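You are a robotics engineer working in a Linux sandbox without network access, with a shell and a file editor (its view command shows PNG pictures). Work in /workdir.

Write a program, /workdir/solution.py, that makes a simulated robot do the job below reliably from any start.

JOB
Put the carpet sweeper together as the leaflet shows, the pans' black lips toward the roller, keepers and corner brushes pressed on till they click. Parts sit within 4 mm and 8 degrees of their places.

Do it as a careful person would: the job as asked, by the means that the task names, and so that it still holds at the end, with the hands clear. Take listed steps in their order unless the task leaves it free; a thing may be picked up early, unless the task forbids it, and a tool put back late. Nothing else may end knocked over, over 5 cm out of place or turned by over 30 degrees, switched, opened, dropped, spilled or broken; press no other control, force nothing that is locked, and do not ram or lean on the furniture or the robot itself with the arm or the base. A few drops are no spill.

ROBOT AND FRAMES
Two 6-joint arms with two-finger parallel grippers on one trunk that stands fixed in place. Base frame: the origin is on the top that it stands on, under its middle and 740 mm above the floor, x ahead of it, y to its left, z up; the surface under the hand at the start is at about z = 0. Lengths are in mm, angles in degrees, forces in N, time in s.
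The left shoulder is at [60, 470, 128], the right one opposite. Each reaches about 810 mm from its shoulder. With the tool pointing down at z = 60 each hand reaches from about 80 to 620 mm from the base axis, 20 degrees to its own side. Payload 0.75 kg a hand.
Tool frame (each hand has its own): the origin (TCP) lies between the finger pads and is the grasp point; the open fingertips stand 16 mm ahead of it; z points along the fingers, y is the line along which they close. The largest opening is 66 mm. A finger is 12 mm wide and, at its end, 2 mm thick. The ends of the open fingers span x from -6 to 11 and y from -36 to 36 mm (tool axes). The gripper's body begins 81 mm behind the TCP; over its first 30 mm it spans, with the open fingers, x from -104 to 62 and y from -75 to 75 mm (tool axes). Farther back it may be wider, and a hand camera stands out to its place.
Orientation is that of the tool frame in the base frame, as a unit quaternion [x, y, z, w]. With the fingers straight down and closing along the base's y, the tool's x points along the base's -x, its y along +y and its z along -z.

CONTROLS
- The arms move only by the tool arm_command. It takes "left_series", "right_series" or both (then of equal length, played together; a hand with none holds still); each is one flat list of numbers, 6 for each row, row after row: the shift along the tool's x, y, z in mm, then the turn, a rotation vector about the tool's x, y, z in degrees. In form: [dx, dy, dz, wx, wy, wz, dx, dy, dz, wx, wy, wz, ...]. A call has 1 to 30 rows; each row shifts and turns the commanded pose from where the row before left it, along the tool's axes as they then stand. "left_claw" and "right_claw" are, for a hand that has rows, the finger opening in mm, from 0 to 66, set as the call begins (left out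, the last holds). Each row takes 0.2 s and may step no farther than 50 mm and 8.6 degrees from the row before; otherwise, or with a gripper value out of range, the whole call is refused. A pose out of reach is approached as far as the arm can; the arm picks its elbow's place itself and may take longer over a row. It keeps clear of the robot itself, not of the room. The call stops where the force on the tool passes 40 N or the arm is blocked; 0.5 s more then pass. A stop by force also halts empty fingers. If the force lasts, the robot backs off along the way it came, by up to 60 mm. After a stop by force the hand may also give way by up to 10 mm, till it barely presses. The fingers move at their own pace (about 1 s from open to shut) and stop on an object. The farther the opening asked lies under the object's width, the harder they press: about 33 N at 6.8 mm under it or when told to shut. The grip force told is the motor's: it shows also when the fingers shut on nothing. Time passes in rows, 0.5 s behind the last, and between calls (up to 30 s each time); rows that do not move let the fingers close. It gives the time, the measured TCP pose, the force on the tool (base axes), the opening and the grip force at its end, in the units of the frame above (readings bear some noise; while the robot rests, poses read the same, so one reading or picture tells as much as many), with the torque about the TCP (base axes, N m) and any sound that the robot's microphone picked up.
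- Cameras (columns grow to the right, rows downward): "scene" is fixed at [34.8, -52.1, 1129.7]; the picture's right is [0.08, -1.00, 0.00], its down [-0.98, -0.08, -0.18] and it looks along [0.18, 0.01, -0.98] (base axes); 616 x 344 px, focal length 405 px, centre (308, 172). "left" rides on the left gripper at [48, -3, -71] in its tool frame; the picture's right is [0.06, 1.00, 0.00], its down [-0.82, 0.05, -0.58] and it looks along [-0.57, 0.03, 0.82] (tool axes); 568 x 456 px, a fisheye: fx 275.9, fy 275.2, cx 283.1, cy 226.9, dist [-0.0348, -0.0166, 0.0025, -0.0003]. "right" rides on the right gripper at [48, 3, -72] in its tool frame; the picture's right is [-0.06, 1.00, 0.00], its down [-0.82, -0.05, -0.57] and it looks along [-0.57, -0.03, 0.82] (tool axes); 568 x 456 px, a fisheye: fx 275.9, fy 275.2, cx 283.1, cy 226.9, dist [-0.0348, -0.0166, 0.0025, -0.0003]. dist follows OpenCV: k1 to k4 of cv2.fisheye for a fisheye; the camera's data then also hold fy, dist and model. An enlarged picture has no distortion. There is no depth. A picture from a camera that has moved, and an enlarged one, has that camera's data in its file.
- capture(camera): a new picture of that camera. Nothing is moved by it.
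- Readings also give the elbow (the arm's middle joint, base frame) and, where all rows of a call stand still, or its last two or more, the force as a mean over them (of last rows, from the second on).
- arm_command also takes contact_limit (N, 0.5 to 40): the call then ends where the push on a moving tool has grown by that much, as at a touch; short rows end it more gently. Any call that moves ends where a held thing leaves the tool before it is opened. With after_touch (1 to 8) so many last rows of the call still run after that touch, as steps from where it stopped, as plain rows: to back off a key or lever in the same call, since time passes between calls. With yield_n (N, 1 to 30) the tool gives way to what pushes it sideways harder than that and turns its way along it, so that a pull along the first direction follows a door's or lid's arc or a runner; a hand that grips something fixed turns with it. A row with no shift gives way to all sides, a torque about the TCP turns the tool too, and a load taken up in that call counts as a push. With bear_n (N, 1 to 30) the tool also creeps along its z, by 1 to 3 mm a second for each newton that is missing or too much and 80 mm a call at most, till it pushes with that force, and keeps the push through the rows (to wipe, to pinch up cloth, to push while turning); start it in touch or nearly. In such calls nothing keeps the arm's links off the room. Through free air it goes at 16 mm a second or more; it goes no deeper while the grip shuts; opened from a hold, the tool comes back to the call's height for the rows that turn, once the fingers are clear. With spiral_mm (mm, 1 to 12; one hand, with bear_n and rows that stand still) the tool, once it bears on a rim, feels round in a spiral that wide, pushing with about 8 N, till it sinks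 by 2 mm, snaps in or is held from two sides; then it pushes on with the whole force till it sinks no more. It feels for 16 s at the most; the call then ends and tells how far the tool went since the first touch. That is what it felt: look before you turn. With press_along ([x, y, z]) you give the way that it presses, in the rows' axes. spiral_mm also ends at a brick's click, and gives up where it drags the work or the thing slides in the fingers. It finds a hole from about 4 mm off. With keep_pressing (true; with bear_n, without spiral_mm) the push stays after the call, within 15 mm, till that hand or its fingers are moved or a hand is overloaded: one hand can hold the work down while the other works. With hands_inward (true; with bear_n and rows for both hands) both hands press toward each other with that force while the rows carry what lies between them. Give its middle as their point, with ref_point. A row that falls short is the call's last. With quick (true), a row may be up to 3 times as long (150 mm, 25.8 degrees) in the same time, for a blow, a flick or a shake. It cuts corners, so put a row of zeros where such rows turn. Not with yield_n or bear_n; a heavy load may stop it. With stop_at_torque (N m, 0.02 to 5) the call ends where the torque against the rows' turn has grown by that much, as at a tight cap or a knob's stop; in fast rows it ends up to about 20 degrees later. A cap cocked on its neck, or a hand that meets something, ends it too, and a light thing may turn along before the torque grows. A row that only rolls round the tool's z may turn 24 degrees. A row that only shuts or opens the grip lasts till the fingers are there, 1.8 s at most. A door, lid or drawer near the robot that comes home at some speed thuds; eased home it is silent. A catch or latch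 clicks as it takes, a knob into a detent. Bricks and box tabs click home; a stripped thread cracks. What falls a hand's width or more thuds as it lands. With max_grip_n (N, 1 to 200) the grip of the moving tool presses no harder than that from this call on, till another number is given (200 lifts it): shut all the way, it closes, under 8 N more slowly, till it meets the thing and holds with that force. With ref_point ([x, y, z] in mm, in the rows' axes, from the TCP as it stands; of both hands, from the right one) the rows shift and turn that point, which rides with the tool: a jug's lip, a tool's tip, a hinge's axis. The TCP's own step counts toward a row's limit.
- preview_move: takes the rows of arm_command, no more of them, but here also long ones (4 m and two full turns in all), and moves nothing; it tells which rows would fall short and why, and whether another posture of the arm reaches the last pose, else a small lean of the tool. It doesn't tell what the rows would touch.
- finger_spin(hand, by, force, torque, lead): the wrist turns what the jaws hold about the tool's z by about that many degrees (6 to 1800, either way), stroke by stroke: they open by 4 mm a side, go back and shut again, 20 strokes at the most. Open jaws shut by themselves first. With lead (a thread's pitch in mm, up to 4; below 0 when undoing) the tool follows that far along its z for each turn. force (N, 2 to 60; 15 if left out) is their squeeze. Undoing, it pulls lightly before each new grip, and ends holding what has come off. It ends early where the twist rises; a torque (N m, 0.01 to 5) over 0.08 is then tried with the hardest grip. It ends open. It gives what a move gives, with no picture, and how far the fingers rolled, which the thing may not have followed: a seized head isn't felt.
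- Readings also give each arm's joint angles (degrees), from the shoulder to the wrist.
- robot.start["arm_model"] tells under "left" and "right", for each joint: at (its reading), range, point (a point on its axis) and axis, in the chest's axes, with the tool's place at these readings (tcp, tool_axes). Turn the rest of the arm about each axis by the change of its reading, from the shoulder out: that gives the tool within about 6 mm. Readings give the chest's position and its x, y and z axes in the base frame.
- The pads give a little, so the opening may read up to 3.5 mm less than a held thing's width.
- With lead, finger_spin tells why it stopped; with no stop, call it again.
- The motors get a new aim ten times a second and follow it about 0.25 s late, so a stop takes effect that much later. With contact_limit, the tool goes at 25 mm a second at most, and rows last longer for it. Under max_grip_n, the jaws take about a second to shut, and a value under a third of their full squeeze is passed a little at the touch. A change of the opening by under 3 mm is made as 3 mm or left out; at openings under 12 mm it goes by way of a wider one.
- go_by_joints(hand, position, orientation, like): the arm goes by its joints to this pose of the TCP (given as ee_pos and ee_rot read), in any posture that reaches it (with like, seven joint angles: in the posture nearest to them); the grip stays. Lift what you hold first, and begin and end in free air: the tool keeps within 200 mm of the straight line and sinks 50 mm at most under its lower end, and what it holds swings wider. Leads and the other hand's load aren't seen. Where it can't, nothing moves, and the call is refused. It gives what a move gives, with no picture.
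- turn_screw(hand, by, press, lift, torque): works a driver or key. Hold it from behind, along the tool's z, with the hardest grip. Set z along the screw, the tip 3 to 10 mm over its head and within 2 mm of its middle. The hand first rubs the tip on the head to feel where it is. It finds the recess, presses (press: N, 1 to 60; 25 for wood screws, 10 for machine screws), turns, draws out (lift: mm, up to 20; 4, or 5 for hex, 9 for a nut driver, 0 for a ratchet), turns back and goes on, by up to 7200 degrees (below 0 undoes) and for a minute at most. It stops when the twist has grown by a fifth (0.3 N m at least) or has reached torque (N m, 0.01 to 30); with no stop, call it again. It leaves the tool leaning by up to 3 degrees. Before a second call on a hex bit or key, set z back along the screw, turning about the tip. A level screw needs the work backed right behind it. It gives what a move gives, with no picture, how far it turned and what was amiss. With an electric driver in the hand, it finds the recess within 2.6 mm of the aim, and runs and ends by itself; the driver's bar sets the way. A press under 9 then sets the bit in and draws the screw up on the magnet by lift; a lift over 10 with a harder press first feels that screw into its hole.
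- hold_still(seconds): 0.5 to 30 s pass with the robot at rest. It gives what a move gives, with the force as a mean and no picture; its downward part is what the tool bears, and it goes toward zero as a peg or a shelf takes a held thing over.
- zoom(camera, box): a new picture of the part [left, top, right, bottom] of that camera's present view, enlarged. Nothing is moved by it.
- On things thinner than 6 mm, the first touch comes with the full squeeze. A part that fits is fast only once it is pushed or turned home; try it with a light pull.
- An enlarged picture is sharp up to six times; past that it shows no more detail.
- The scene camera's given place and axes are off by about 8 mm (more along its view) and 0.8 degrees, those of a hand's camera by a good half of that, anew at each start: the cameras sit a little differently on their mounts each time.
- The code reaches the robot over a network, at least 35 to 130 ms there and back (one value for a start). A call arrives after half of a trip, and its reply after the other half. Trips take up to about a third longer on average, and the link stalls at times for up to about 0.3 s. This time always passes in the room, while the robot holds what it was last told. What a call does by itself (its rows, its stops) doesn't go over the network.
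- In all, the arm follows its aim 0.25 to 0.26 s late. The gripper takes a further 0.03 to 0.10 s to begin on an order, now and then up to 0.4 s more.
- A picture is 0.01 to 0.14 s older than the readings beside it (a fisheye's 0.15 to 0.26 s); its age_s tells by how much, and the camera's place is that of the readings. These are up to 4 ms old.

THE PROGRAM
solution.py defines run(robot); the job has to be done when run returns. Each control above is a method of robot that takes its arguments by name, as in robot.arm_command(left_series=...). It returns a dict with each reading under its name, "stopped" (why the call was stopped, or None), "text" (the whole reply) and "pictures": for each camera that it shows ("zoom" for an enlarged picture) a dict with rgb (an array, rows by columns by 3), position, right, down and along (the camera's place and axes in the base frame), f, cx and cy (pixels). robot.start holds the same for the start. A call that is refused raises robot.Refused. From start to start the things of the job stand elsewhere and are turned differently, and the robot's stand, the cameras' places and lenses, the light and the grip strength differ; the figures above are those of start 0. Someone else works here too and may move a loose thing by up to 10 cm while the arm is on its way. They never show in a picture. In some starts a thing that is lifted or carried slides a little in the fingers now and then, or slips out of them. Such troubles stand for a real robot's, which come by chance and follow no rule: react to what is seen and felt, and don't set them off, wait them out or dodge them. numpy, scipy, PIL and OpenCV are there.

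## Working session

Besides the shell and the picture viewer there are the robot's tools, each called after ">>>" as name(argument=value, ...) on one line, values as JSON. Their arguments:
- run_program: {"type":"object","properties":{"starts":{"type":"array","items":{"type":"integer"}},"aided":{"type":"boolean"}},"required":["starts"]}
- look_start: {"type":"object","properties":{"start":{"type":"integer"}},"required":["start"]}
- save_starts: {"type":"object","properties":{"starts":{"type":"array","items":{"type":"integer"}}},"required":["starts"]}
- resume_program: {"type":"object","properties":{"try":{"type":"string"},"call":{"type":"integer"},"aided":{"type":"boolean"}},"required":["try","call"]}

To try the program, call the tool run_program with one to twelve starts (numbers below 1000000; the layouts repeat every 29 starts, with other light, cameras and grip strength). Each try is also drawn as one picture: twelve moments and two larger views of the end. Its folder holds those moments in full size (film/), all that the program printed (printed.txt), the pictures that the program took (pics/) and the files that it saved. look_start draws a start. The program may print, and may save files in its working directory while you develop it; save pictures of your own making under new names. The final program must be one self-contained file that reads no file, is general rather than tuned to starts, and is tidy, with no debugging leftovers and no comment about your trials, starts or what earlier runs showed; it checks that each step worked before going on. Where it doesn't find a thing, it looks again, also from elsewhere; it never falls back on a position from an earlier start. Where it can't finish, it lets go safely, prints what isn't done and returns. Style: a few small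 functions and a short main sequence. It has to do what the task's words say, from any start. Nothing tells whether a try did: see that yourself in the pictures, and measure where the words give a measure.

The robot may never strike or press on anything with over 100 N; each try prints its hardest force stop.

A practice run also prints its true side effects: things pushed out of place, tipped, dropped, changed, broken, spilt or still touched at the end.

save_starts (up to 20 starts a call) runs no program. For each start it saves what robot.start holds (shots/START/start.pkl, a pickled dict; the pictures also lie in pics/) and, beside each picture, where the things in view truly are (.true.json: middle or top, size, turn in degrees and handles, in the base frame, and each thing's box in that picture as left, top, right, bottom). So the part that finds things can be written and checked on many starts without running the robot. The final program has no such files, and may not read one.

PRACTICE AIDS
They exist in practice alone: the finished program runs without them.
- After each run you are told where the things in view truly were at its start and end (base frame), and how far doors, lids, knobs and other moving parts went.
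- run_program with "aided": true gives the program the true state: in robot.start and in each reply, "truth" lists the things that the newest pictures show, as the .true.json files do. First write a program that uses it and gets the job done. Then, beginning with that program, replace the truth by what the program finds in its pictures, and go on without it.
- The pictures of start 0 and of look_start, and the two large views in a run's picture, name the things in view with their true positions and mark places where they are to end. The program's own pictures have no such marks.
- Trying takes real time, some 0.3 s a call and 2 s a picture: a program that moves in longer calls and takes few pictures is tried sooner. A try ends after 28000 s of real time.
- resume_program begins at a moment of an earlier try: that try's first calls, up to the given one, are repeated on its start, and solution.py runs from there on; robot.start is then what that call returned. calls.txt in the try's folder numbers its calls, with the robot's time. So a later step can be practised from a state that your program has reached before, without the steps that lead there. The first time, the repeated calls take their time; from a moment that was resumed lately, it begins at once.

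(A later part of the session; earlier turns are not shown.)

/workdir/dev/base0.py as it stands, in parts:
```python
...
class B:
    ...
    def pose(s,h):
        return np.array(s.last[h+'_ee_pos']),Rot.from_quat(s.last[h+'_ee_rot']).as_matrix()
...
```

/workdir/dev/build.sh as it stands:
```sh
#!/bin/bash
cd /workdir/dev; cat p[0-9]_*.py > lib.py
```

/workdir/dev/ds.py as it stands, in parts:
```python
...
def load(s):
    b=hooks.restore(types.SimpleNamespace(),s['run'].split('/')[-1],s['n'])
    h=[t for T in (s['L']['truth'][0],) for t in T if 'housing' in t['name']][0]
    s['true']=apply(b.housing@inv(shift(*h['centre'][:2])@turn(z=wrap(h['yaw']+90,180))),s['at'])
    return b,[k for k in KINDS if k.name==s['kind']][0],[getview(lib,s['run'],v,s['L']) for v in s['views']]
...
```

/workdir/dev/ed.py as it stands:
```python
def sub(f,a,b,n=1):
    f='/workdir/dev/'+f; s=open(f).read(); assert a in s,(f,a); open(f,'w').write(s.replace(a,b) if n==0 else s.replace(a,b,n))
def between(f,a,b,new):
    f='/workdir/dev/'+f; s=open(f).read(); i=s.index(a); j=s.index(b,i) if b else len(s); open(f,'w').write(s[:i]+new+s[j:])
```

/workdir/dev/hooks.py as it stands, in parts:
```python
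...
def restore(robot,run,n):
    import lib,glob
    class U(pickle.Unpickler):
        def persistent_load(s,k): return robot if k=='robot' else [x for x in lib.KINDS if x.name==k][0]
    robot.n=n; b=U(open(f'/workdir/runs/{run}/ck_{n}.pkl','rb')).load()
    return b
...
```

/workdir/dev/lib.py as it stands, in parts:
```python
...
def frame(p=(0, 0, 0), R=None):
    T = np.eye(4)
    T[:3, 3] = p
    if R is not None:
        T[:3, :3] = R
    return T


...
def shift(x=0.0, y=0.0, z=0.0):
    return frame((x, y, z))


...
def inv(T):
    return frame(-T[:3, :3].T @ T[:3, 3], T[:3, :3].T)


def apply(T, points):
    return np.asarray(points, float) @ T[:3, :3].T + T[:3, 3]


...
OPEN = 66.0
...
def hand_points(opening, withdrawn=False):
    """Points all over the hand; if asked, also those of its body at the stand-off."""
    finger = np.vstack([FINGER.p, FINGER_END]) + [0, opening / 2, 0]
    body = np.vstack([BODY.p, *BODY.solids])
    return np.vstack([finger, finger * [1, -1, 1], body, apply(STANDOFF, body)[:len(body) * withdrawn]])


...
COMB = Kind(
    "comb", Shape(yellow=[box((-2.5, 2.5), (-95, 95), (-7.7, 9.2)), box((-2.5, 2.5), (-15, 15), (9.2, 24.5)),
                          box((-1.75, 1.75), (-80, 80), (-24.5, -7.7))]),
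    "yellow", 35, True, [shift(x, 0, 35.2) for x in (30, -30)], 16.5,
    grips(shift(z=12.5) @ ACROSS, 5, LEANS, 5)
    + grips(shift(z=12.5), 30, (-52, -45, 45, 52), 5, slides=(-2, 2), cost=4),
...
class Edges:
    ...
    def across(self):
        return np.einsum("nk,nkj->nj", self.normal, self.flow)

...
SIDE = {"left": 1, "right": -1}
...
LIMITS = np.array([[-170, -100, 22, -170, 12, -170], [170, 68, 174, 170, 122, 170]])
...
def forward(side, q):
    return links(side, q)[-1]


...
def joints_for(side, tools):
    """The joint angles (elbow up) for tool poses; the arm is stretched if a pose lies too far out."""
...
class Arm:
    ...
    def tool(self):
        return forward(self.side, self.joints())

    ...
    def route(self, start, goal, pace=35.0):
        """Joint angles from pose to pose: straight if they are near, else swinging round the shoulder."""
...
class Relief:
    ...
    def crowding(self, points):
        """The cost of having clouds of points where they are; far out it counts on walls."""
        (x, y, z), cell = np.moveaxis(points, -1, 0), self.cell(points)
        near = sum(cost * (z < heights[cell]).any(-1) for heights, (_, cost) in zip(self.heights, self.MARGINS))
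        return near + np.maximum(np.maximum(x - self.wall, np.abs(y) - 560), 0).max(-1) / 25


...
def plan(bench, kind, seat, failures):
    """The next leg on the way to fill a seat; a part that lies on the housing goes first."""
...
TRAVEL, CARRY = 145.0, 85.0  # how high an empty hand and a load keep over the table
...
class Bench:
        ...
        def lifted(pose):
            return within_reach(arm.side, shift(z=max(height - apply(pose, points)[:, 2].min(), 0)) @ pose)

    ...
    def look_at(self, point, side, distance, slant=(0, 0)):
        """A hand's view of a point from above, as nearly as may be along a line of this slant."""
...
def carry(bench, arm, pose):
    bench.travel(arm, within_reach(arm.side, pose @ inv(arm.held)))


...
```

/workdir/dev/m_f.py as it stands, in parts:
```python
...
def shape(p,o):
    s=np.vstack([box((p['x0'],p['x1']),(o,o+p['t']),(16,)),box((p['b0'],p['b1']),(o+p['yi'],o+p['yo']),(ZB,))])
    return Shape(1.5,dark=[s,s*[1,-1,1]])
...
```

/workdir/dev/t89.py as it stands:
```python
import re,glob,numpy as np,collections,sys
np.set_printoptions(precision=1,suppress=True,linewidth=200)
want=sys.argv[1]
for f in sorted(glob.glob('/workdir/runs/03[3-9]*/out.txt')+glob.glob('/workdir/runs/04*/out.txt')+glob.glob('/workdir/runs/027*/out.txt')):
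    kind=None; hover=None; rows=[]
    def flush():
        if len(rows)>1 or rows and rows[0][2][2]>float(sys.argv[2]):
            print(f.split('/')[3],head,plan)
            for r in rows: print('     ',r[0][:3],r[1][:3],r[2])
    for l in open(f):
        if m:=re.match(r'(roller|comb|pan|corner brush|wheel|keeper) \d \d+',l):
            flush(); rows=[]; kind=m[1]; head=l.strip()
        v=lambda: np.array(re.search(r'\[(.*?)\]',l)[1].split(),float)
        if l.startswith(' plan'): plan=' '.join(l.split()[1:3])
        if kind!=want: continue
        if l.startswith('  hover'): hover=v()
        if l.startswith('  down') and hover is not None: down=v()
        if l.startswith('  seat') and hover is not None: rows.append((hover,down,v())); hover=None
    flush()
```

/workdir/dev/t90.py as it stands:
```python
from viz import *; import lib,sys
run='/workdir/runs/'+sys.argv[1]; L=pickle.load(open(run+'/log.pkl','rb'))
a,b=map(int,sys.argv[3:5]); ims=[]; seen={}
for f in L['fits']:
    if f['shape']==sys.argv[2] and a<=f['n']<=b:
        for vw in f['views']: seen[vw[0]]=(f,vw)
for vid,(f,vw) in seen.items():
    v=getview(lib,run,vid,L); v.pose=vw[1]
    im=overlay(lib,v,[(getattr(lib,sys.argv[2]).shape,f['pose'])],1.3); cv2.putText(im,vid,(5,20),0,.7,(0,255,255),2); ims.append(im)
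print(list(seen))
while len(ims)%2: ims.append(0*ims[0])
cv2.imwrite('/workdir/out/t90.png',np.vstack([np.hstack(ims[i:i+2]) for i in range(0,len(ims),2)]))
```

```bash
cd /workdir; sed -n '/^comb 0/,/^pan 0/p' runs/046_start243/out.txt | grep -v "^  \(held\|way up\)" | cut -c1-140 | grep -v "^  part \(0.9\|1.0\)" | head -150
```

```text
comb 0 108
 plan left 8 5 cost 1.4 3.8 0.0 to [ 360. -120.   35.   -0.   -0.    3.]
  grip 3.7 33.7 [-1.1  0.3  0.7  0.2 -0.1  0.2]
  part 0.28 0.15 [-0.1  0.1 -0.2  0.3 -0.3 -0.1]
  part 0.27 0.16 [ 0.   0.1  0.  -6.3 -0.9 -0.3]
  housing 0.46 [ 4.9  3.3 -0.3  0.1  0.2 -1.8]
  housing 0.91 [  4.1 -26.7  -0.2   0.    0.3  -1.8]
  part 0.31 0.14 [-0.1  0.  -0.  -0.  -0.2  0.1]
  part 0.28 0.18 [ 0.1 -2.8 -2.  -3.9 -0.9  2.1]
  housing 0.91 [ 0.3 -0.4  0.2 -0.1 -0.  -0.1]
  part 0.86 0.79 [-0.7  0.1 -0.3 -0.2 -0.4  0.5]
  down [ 2.8  3.5  8.4  1.  -0.5 -0.3] [-1.8, -0.5, 6.1]
comb: the comb does not go into its place; trying again
comb 0 142
 plan left 9 5 cost 2.6 5.4 0.0 to [ 366. -147.   35.   -0.    0.    1.]
  part 0.83 0.85 [ 0.7 -0.5 -0.6 -0.   0.4  0.1]
  grip 3.7 33.1 [-1.4 -0.2 -1.3 -1.1  3.3 -0.9]
  housing 0.92 [ 0.4  0.  -0.   0.   0.   0.1]
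  part 0.7 0.79 [-0.  -0.   0.2  0.8  0.6  0.3]
  housing 0.92 [-0.   0.2  0.5  0.  -0.1 -0.1]
  hover [ 1.7  1.8 20.7 -7.1  4.   0.2]
  led [ 2.7  1.1 17.3 -5.1  1.8  0.2] [-0.7, 2.1, 4.2] None
  down [ 3.4  2.3 14.6 -5.   2.6  0.6] [-0.7, 3.1, 5.3]
  part 0.66 0.78 [-0.3 -0.   0.3  1.2  0.2  0.5]
  housing 0.9 [-0.1 -0.2 -0.2 -0.   0.1  0.1]
  seat [ 3.2  2.5 15.2 -3.7  2.7  1. ]
  part 0.75 0.8 [-0.   0.  -0.   1.4  0.3  0.1]
  housing 0.93 [ 0.2 -0.   0.6 -0.   0.1 -0. ]
  hover [ 0.   1.6 20.4 -3.6  0.3  0.2]
  led [ 0.7  2.1 11.9 -2.5 -0.4 -0. ] [-2.0, 3.6, 7.1] None
  down [ 1.7  1.6 12.1 -3.1  0.4  0.2] [-1.5, 2.1, 6.3]
  part 0.74 0.8 [-0.2 -0.   0.3  1.   0.1 -0. ]
  housing 0.9 [ 0.1 -0.2 -0.4  0.  -0.1  0.1]
  seat [ 1.6  1.8 12.7 -2.1  0.6  0.1]
  part 0.75 0.8 [ 0.3  0.   0.   1.2  0.3 -0.1]
  housing 0.92 [ 0.  -0.1 -0.2 -0.   0.1 -0.2]
  hover [ 1.2  0.1 24.2 -3.5 -0.1  0.1]
  led [ 1.   1.5 12.8 -2.5  0.4 -0.2] [-0.6, 3.8, 7.1] None
  down [ 1.7  1.5 13.1 -2.9  1.  -0.1] [-0.9, 1.8, 4.5]
  part 0.72 0.79 [-0.2  0.   0.2  1.   0.1  0.3]
  housing 0.91 [-0.1  0.3  0.1  0.1 -0.   0.1]
  seat [ 1.5  1.2 13.1 -1.9  1.2  0.1]
  part 0.74 0.75 [ 0.2  0.   0.   1.1  0.1 -0.2]
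  housing 0.91 [ 0.2  0.3 -0.2  0.1  0.   0.1]
  part 0.71 0.76 [-0.1 -0.1  0.1  0.7 -0.1 -0.3]
  down [10.   4.3  8.3 -1.6 -0.3  2. ] [-0.2, 0.2, 5.5]
  part 0.51 0.4 [ 4.4  0.6 -0.3 -0.  -0.1 -4.1]
  part 0.48 0.41 [ 4.6 -1.1  0.6  2.  -0.7 -4. ]
comb: the comb does not go into its place; trying again
comb 0 221
 plan left 9 5 cost 2.7 7.4 0.0 to [ 367. -147.   35.    0.    0.    1.]
  part 0.89 0.51 [ 7.2  0.1  0.4 -0.  -0.  -0.1]
  part 0.88 0.56 [-0.2  0.3  0.6  0.   0.3  0. ]
  part 0.84 0.53 [ 0.1 -0.2  0.   0.2  0.1  0. ]
  grip 4.0 33.2 [-1.  -0.5  0.9  0.2 -0.3  0. ]
  housing 0.91 [-0.2 -0.6  0.2 -0.1  0.1 -0. ]
  part 0.89 0.65 [-0.1  0.5 -0.1  1.2  0.2 -0.3]
  housing 0.92 [-0.5 -0.1  0.1 -0.1 -0.  -0.1]
  hover [-0.2  0.7 23.4 -4.7  0.6  0.1]
  led [ 0.8 -1.4  4.5 -0.3 -0.   0.1] [-3.8, 6.0, 2.6] None
  down [ 1.1 -1.2  2.2 -0.3  0.4  0.2] [-4.7, 9.4, 6.4]
  housing 0.9 [ 0.5  0.5 -0.1  0.  -0.   0.1]
  seat [ 0.5 -0.6  2.2  0.9  0.5  0.1]
  housing 0.89 [ 0.  -0.3 -0.  -0.   0.1  0. ]
  left comb 0 [ 0.1 -1.   1.1  1.1 -0.3 -0.1]
comb 1 253
 plan left 8 5 cost 1.3 4.0 0.0 to [ 307. -149.   35.   -0.    0.    1.]
  part 0.45 0.31 [-3.1 -1.6  0.2  0.   0.2  1.6]
  part 0.47 0.33 [-3.3  0.2 -0.9 -2.9  0.8  1.6]
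comb: the comb is not where it was; trying again
comb 1 255
 examine comb [375. 204.  44.] 0.84 [390. 213.  18.  -0.  62.   0.] 263
comb 1 263
 plan left 29 30 cost 4.6 4.8 19.9 to [ 98. -37.  21.  21.  36. -57.]
 plan left 29 30 cost 4.6 4.4 19.9 to [105. -34.  21.  21.  36. -57.]
  part 0.86 0.81 [ 0.   0.6 -0.4 -0.   0.2  0.1]
  grip 26.7 32.8 [-0.5 -0.3 -0.1  0.4 -0.5  0.1]
  down [ 1.3 -1.2 -1.4  0.2  0.3 -0.4] [1.0, -5.8, 0.4]
comb 1 288
 plan right 25 30 cost 7.6 8.4 0.0 to [ 307. -149.   35.   -0.    0.    1.]
  part 0.76 0.58 [ 0.4  0.2 -0.3  0.2 -0.   0.1]
  grip 0.0 19.7 [-6.  -4.3 -4.   0.8 -0.9  0.4]
comb: the fingers missed the comb; trying again
comb 1 308
 examine comb [103. -35.   1.] 0.86 [ 96. -42.   4.  46.  78. -49.] 320
comb 1 320
 plan right 27 30 cost 6.9 8.6 0.0 to [ 307. -149.   35.   -0.    0.    1.]
  part 0.86 0.84 [ 1.3 -0.4 -1.1  0.   0.1  0. ]
  grip 26.7 33.0 [ 0.  -0.2  0.4  0.1 -0.  -0.2]
  part 0.87 0.59 [ 1.2  0.  -1.   0.   0.8  0.1]
  housing 0.95 [ 1.1  0.3  0.3  0.2 -0.3  0.2]
  housing 0.92 [ 0.2 -0.  -0.1  0.1 -0.1  0.1]
  hover [-0.2  0.7 25.3  4.1  1.1 -0.1]
  led [-1.2  1.1  1.4 -0.1  0.2  0.1] [0.2, -3.4, 1.0] None
  down [-0.5  0.8 -0.7 -0.5  0.1  0.1] [-1.6, -5.0, 8.1]
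  part 0.73 0.39 [ 0.7  0.   0.   0.4 -1.1 -0.2]
  housing 0.87 [ 0.5 -0.3  0.2 -0.   0.  -0. ]
  seat [-0.3  1.1 -0.8 -0.1 -1.  -0. ]
  housing 0.84 [-0.7 -0.   0.4 -0.   0.  -0.2]
  part 0.75 0.38 [-0.6 -0.5  0.7  0.3 -2.   0.4]
  left comb 1 [-0.1  0.5 -0.5  0.2 -3.   0.5]
pan 0 346
```

```bash
cd /workdir/dev; export OMP_NUM_THREADS=1 OPENBLAS_NUM_THREADS=1; python - <<'E'
import pickle,numpy as np
np.set_printoptions(precision=1,suppress=True,linewidth=200)
L=pickle.load(open('/workdir/runs/046_start243/log.pkl','rb'))
for n,name,k,r in L['calls']:
    if 108<=n<=142: print(n,name,k,round(r.get('time',0),1),r.get('left_ee_pos'),r.get('left_force'),r.get('left_opening'),r.get('left_joint angles'),r.get('heard'),r.get('stopped'))
E
python t90.py 046_start243 COMB 112 126
```

```text
108 capture {'camera': 'left'} 0 None None None None None None
109 arm_command {'left_claw': 66.0} 213.9 [356.3, 152.6, 141.4] [1.7, -3.2, 1.8] 65.4 [53.4, 33.3, 0.0, 62.3, -14.9, 108.7, -40.2] None None
110 capture {'camera': 'left'} 0 None None None None None None
111 arm_command {'left_claw': 17.0} 215.3 [355.5, 166.4, 95.5] [2.9, -4.4, 0.0] 17.1 [52.6, 32.2, 0.0, 72.9, -14.9, 98.8, -37.8] None None
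112 capture {'camera': 'left'} 0 None None None None None None
113 arm_command {'contact_limit': 22} 218.7 [353.8, 191.1, 52.3] [0.9, -1.3, -0.6] 17.1 [50.9, 31.2, 0.0, 83.4, -15.2, 89.1, -36.7] None None
114 capture {'camera': 'left'} 0 None None None None None None
115 arm_command {} 220.2 [354.1, 192.1, 53.9] [0.5, -0.6, -0.7] 17.1 [50.9, 31.0, 0.0, 83.4, -15.4, 89.3, -36.1] None None
116 arm_command {} 221.6 [354.3, 191.3, 53.3] [2.3, -2.6, -0.7] 17.1 [50.9, 31.0, 0.0, 83.5, -15.4, 89.0, -36.1] None None
117 arm_command {} 222.9 [354.9, 191.3, 54.2] [1.4, -1.6, 0.3] 17.1 [50.9, 30.8, 0.0, 83.5, -15.5, 88.9, -36.1] None None
118 arm_command {'left_claw': 0.0} 224.1 [354.9, 191.3, 54.1] [2.4, -2.4, 0.1] 3.7 [50.9, 30.8, 0.0, 83.5, -15.4, 88.9, -36.1] None None
119 arm_command {} 225.9 [354.2, 190.8, 99.0] [0.0, 0.0, -2.6] 3.7 [50.9, 27.8, 0.0, 79.6, -15.4, 95.8, -38.4] None None
120 arm_command {} 232.6 [334.6, -113.8, 130.0] [-7.8, 5.1, 1.9] 5.9 [59.7, 44.7, 0.0, 45.2, 18.6, 63.6, 145.4] None None
121 arm_command {} 233.3 [334.6, -113.9, 129.9] [-7.7, 4.0, 2.8] 5.9 [59.7, 44.8, 0.0, 45.2, 18.6, 63.5, 145.4] None None
122 capture {'camera': 'left'} 0 None None None None None None
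123 arm_command {} 236.1 [330.5, -151.7, 105.5] [-4.3, -2.6, 8.7] 5.9 [60.8, 52.9, 0.0, 36.3, 22.5, 60.8, 142.7] None None
124 capture {'camera': 'left'} 0 None None None None None None
125 arm_command {} 238.1 [331.0, -154.3, 106.2] [-8.6, 2.5, 7.4] 5.9 [60.8, 53.5, 0.0, 35.2, 22.8, 60.9, 142.4] None None
126 arm_command {} 239.7 [331.1, -154.8, 106.2] [-7.9, 0.4, 8.8] 5.9 [60.8, 53.9, 0.0, 34.6, 22.8, 61.2, 142.5] None None
127 arm_command {} 241.3 [330.8, -153.8, 105.9] [-10.8, 4.1, 5.5] 5.9 [60.9, 53.4, 0.0, 35.5, 22.6, 60.9, 142.5] None None
128 arm_command {} 242.9 [331.0, -154.0, 105.7] [-10.5, 5.4, 8.0] 5.9 [60.9, 53.2, 0.0, 36.0, 22.5, 60.3, 142.6] None None
129 arm_command {} 244.4 [331.0, -154.5, 105.8] [-10.5, 6.1, 5.5] 5.9 [60.9, 53.6, 0.0, 35.1, 22.5, 60.9, 142.7] None None
130 arm_command {} 246.0 [331.3, -154.9, 105.7] [-7.0, -1.8, 11.1] 5.9 [60.9, 53.7, 0.0, 35.0, 22.5, 60.8, 142.8] None None
131 arm_command {} 247.6 [331.3, -154.9, 105.5] [-8.1, 0.9, 9.8] 5.9 [60.9, 53.4, 0.0, 35.7, 22.6, 60.2, 142.4] None None
132 arm_command {} 249.3 [330.8, -154.1, 104.7] [-10.0, 4.1, 7.6] 5.6 [60.9, 53.4, 0.0, 35.8, 22.6, 60.5, 142.6] None None
133 arm_command {} 256.1 [360.3, 200.3, 130.9] [3.2, -5.0, -1.1] 3.7 [49.9, 25.9, 0.0, 76.7, -16.6, 100.9, -40.1] None None
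134 arm_command {} 257.2 [356.6, 195.8, 76.7] [0.4, -0.6, 1.7] 3.7 [50.4, 29.4, 0.0, 81.7, -15.6, 92.9, -37.6] None None
135 capture {'camera': 'left'} 0 None None None None None None
136 arm_command {} 259.2 [357.9, 194.3, 63.0] [-1.3, 0.6, 10.4] 3.7 [50.6, 30.4, 0.0, 82.8, -16.2, 90.5, -37.0] None None
137 arm_command {'contact_limit': 10} 260.8 [358.6, 194.3, 62.7] [-2.1, 0.3, 2.1] 3.7 [50.8, 30.6, 0.0, 82.6, -16.6, 90.7, -37.2] None stopped in row 4 (left hand): the force on the tool changed by as much as was asked; the commanded pose now lies on the row's line, as far along as the tool got
138 go_by_joints {'hand': 'left', 'position': [358.6, 194.3, 62.7], 'orientation': [0.692, 0.678, 0.164, -0.186]} 261.6 [357.9, 194.4, 62.5] [-1.8, -0.5, 6.1] 3.7 [50.8, 30.6, 0.0, 82.6, -16.5, 90.8, -37.2] None None
139 arm_command {'left_claw': 12.0} 262.5 [357.4, 195.0, 58.8] [-1.1, -0.1, 1.2] 11.8 [50.8, 31.2, 0.0, 82.6, -16.5, 90.8, -37.2] None None
140 arm_command {} 264.1 [358.4, 180.0, 76.7] [-2.8, 2.8, -0.3] 11.8 [51.7, 32.8, 0.0, 76.2, -16.0, 96.5, -38.6] None None
141 arm_command {'left_claw': 66.0} 265.3 [363.3, 163.7, 123.1] [-3.6, 3.9, -0.6] 65.4 [52.8, 34.4, 0.0, 64.9, -17.2, 107.0, -41.3] None None
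142 capture {'camera': 'left'} 0 None None None None None None
['112_left', '114_left', '122_left', '124_left']
```

View /workdir/out/t90.png

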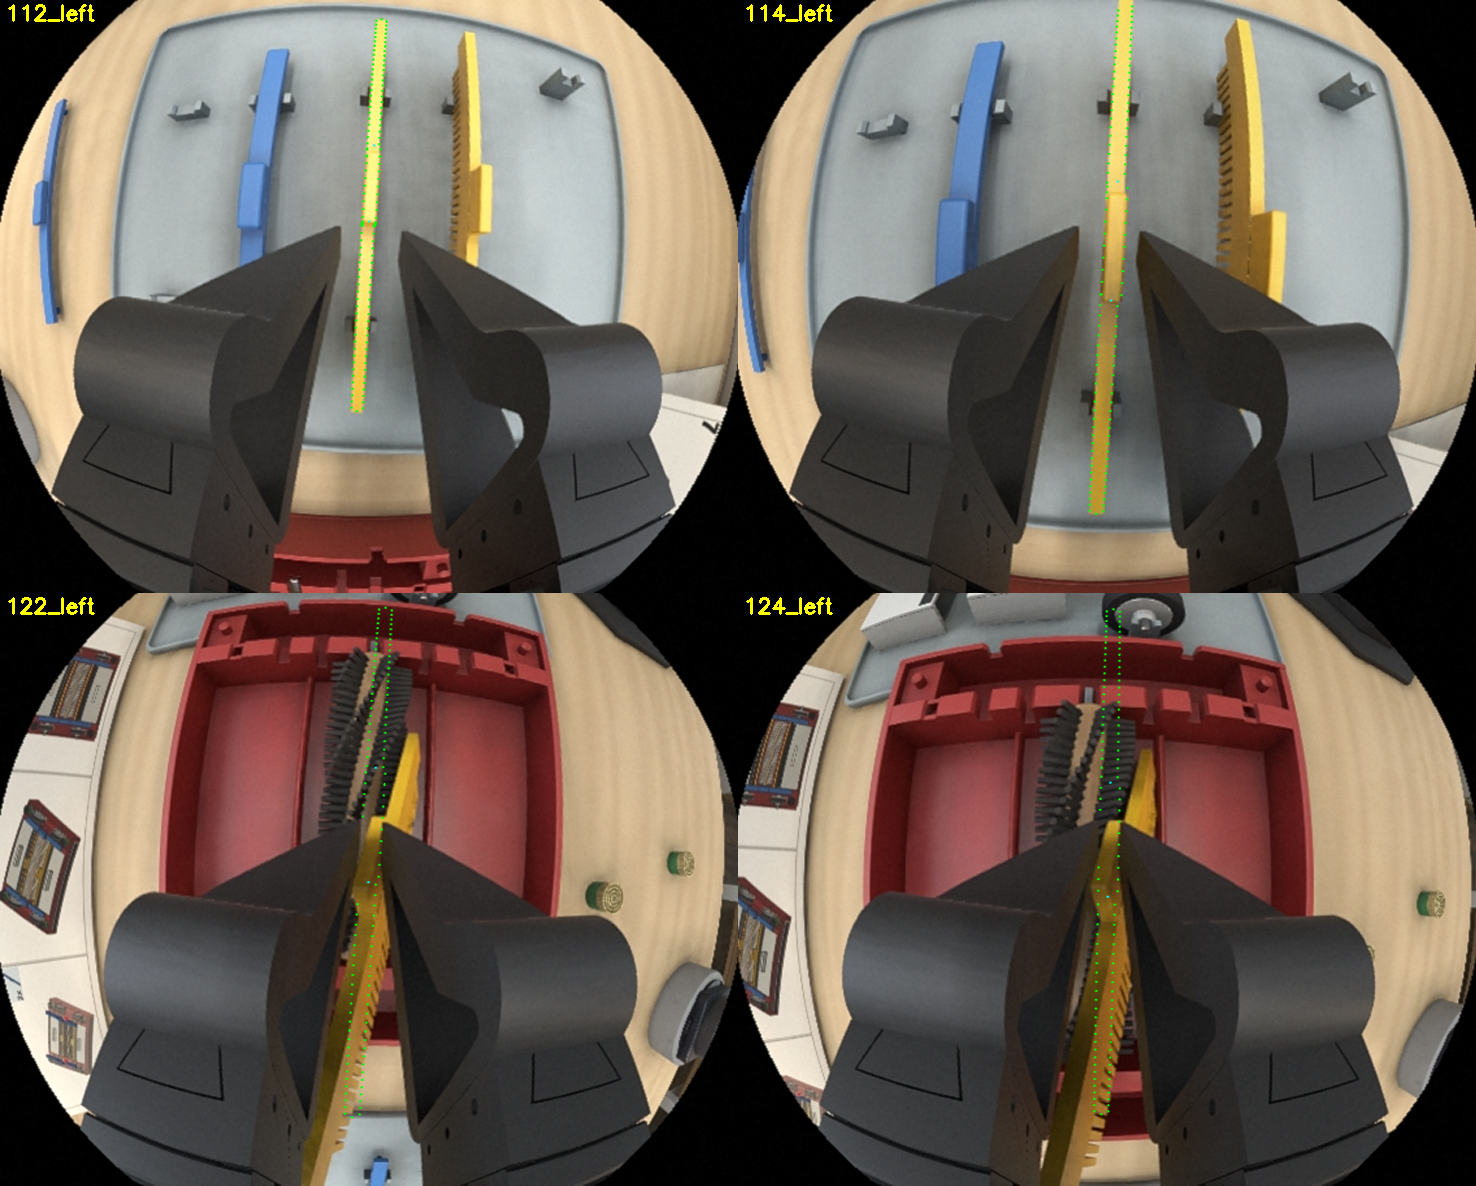

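```bash
cd /workdir/dev; export OMP_NUM_THREADS=1 OPENBLAS_NUM_THREADS=1; cat > t92.py <<'E'
import lib,hooks,pickle
from lib import *
class R: pass
b=hooks.restore(R(),'046_start243',108); lib.DEBUG=1
L=pickle.load(open('/workdir/runs/046_start243/log.pkl','rb')); r=[c for c in L['calls'] if c[0]==119][0][3]
leg=plan(b,COMB,0,[]); arm=b.arms[leg.side]; arm.reading=r; arm.load=leg.part; arm.held=inv(leg.grip.tool)
def follow(path,**k):
    for q in path:
        T=forward(arm.side,q); P=apply(T@arm.held,COMB.shape.p); print(T[:3,3].round(),q.round(),P[P[:,2].argmin()].round())
arm.follow=follow
carry(b,arm,shift(z=60)@leg.goal)
E
python t92.py | awk 'NR%2==1'
python - <<'E'
from ed import *
between('p9_job.py','        def tightness(poses):','    def look_at(','''        def across(*poses):
            path = [q for a, b in zip(poses, poses[1:]) for q in arm.route(a, b)]
            tools = np.array([lifted(forward(arm.side, q)) for q in path])  # a load tilts as the wrist turns
            tightness = max(relief.crowding(apply(tool, points)) for tool in tools)
            return tightness + 0.1 * len(poses), list(joints_for(arm.side, tools).clip(*LIMITS))

        points, height = hand_points(OPEN), TRAVEL
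        if arm.load:
            points, height = np.vstack([points, apply(arm.held, arm.load.kind.shape.p[::10])]), CARRY
        relief, up, over = self.relief(arm.load), lifted(arm.tool()), lifted(goal)
        middle = [shift(z=30) @ lifted(frame([260, 230 * SIDE[arm.side], 0], pose[:3, :3])) for pose in (up, over)]
        _, path = min((across(up, *via, over) for via in ([], middle[:1], middle[1:], middle)), key=score_of)
        arm.follow(arm.route(arm.tool(), up) + path + arm.route(over, goal), **options)

''')
E
./build.sh; grep -n "def score_of" -A3 p*.py; python t92.py | awk 'NR%2==1'
```

```text
 plan left 8 5 cost 1.4 3.8 0.0 to [ 360. -120.   35.   -0.   -0.    3.]
[358. 193. 138.] [-51.  26.  76.  18. 102.  38.] [357. 283.  85.]
[360. 172. 138.] [-52.  27.  72.  16. 100.  25.] [347. 255.  77.]
[362. 150. 138.] [-52.  28.  69.  13.  98.  11.] [340. 226.  69.]
[364. 128. 137.] [-53.  29.  66.  11.  96.  -3.] [331. 192.  61.]
[365. 106. 137.] [-54.  31.  64.   8.  94. -17.] [325. 155.  54.]
[365.  83. 137.] [-54.  32.  61.   6.  92. -30.] [319. 116.  49.]
[365.  61. 137.] [-55.  33.  58.   3.  90. -44.] [316.  75.  46.]
[365.  38. 137.] [-55.  35.  56.   1.  87. -58.] [315.  33.  45.]
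[364.  16. 137.] [-56.  36.  54.  -2.  84. -72.] [316.  -9.  47.]
[363.  -6. 137.] [-56.  38.  52.  -4.  81. -86.] [320. -49.  51.]
[361. -27. 137.] [ -57.   39.   50.   -6.   78. -100.] [326. -86.  58.]
[359. -49. 137.] [ -57.   40.   48.   -9.   74. -114.] [ 334. -121.   65.]
[357. -69. 137.] [ -58.   42.   47.  -11.   71. -128.] [ 342. -149.   74.]
[355. -89. 137.] [ -58.   43.   46.  -14.   67. -141.] [ 352. -176.   81.]
[ 355. -101.  122.] [ -58.   45.   46.  -15.   63. -148.] [350. -34.  70.]
 plan left 8 5 cost 1.4 3.8 0.0 to [ 360. -120.   35.   -0.   -0.    3.]
[358. 193. 138.] [-51.  26.  76.  18. 102.  38.] [357. 283.  85.]
[360. 172. 145.] [-52.  27.  71.  16. 101.  25.] [347. 255.  84.]
[362. 150. 152.] [-52.  28.  67.  13. 101.  12.] [340. 226.  84.]
[364. 128. 159.] [-53.  29.  63.  11. 100.  -2.] [331. 192.  83.]
[365. 106. 165.] [-54.  31.  59.   8.  99. -16.] [325. 155.  82.]
[365.  83. 170.] [-54.  32.  55.   6.  98. -30.] [319. 116.  82.]
[365.  61. 172.] [-55.  34.  51.   3.  96. -44.] [316.  75.  81.]
[365.  38. 173.] [-55.  35.  48.   1.  94. -58.] [315.  33.  81.]
[364.  16. 171.] [-56.  37.  46.  -2.  91. -73.] [316.  -9.  81.]
[361.  -3. 167.] [-56.  37.  47.  -4.  86. -87.] [319. -46.  81.]
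[360. -25. 161.] [ -57.   38.   46.   -6.   82. -101.] [325. -84.  82.]
[358. -46. 154.] [ -57.   40.   46.   -9.   77. -115.] [ 332. -118.   83.]
[356. -66. 147.] [ -58.   41.   47.  -11.   72. -128.] [ 340. -147.   84.]
[355. -89. 140.] [ -58.   43.   45.  -14.   67. -142.] [ 352. -176.   85.]
[ 355. -101.  122.] [ -58.   45.   46.  -15.   63. -148.] [350. -34.  70.]
```

```bash
cd /workdir; grep -B7 -A5 "again" runs/046_start237/out.txt | cut -c1-150; echo; grep -B9 -A5 "again" runs/046_start235/out.txt | cut -c1-150; echo;  grep -B5 -A5 "brush.*again" runs/046_start243/out.txt | cut -c1-150; cd dev; python t89.py pan 5 | grep -A4 "^04[6]";  python t89.py comb 5 | grep -A3 "^046"; python t89.py keeper 4 | grep -A3 "^04[16]" | cut -c1-130; python t89.py "corner brush" 4 | grep -A3 "^04[16]"| cut -c1-130
```

```text
  left comb 1 [ 0.3 -0.1 -0.  -0.8  0.1  0. ]
pan 0 155
 plan right 18 7.6 cost 0.7 0.9 0.0 to [403. -11.  30.  -0.   0.   0.]
  part 0.86 0.86 [-2.6  0.2 -2.5 -0.   0.1  0.1]
  part 0.86 0.78 [ 1.4 -0.   0.6  0.   0.2 -0.2]
  part 0.13 -0.01 [ 2.3 -0.   0.7 -0.   0.  -0.1]
  part 0.14 -0.02 [ 2.1 -1.1  2.6 -1.3 -3.4 -0.3]
pan: the pan is not between the fingers; trying again
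pan 0 165
 examine pan [ 475. -312.   28.] 0.49 [ 380. -333.   30.   -0.    0.    0.] 174
 examine pan [ 380. -333.   30.] 0.55 [ 379. -333.   29.   -0.   -0.    0.] 183
pan 0 183
 plan right 4 7.6 cost 0.6 2.4 0.0 to [403. -11.  30.  -0.   0.   0.]

  housing 0.92 [-0.1 -0.2 -0.  -0.1  0.   0. ]
  part 0.99 0.82 [ 0.1  0.9  0.9  1.  -0.2 -0. ]
  left comb 0 [ 0.4 -0.2 -0.6 -0.9  0.1 -0.1]
comb 1 128
 plan left 17 5 cost 0.3 0.5 0.0 to [298.  -7.  36.  -0.   0.   3.]
  part 0.99 0.92 [0.3 0.6 0.8 0.1 0.  0. ]
  part 1.0 0.93 [ 0.2  0.2  0.   0.  -0.1 -0. ]
  part 0.98 0.94 [-0.3  1.3 -0.  -0.1 -0.1 -0.1]
  grip 4.0 30.8 [ 0.3  0.3  0.1 -0.1 -0.6 -0.1]
comb: stopped in row 6 (left hand): the held thing left the tool; the commanded pose is now the measured one; trying again
comb 1 141
 examine comb [403. 301.  74.] 0.82 [403. 300.  32.   0.  -0.   1.] 150
comb 1 150
 plan left 4 5 cost 0.6 0.7 0.0 to [298.  -7.  36.  -0.   0.   3.]
  part 0.99 0.91 [-0.1 -1.5 -0.3  0.2  0.  -0.1]

corner brush 0 392
 plan right 18 22 cost 0.3 0.3 0.0 to [ 432. -258.   50.    0.   -0.    1.]
  way up 4.0 -1.6
  part 0.0 -0.01 [-0. -0. -0. -0. -0.  0.]
  part 0.0 -0.01 [-0. -0. -0. -0. -0.  0.]
corner brush: the corner brush is not where it was; trying again
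corner brush 0 394
  housing 0.94 [-0.1  0.5  1.1  0.1 -0.3  0.1]
 examine corner brush [ 161. -109.   14.] 0.68 [ 67. -88.  10.  41. 101. 112.] 404
 examine corner brush [ 67. -88.  10.] 0.71 [ 66. -89.   8. -80.  31. -27.] 414
  way up 10.7 -11.3
046_start242 comb 1 128 left 5
      [ 0.5 -0.  25.2] [0.1 0.9 5.7] [-0.2  1.7  5.6  0.1 -0.2  0. ]
046_start243 comb 0 142 left 9
      [ 1.7  1.8 20.7] [ 3.4  2.3 14.6] [ 3.2  2.5 15.2 -3.7  2.7  1. ]
      [ 0.   1.6 20.4] [ 1.7  1.6 12.1] [ 1.6  1.8 12.7 -2.1  0.6  0.1]
      [ 1.2  0.1 24.2] [ 1.7  1.5 13.1] [ 1.5  1.2 13.1 -1.9  1.2  0.1]
041_start211 keeper 1 628 right 5
      [-0.3 -0.  12.3] [-2.   1.   3.5] [-0.9  0.4  2.6 -1.  -0.5  0. ]
      [-1.  -0.  13.3] [-2.8  1.1  4.1] [-2.9  0.9  4.1 -0.6 -0.5 -0.1]
      [-0.1  0.8 11.6] [-2.2  1.   3.7] [-2.6  0.9  3.7 -0.9 -1.3 -0.2]
--
046_start236 keeper 1 664 right 23
      [-0.9  0.  13.1] [-0.6 -2.5 10. ] [  7.5  -1.4  12.    1.2 -22.9  -0.5]
      [-0.5 -0.4 13.2] [ 0.3 -0.3  0.2] [ 0.1  0.4  0.4  0.5 -0.5 -0.5]
046_start243 keeper 0 697 left 18
      [ 0.7 -0.1 12.8] [2.5 1.  4.9] [ 3.6  0.6  6.5 -0.3  1.3 -0.2]
      [-0.6 -0.4 14.7] [ 0.4 -0.2  0.2] [ 0.6 -0.6 -0.1 -0.1 -0.4  0.1]
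046_start235 corner brush 2 317 right 6
      [-0.8 -0.6 15.8] [-4.  -0.3  7.2] [-3.7 -0.2  7.5  1.1 -1.1 -0.3]
      [-0.   0.4 14.3] [0.6 0.5 5. ] [ 0.2  0.7  2.1  0.4 -0.2  0.1]
046_start236 corner brush 2 335 right 19
      [-1.4  1.1 13.7] [-3.4  2.1  6.2] [-3.5  1.7  7.   0.9 -0.4 -0.3]
      [-0.2  0.4 14.9] [-0.8  0.4  4.2] [-0.3 -0.2  2.1  1.1 -0.8 -0.5]
```

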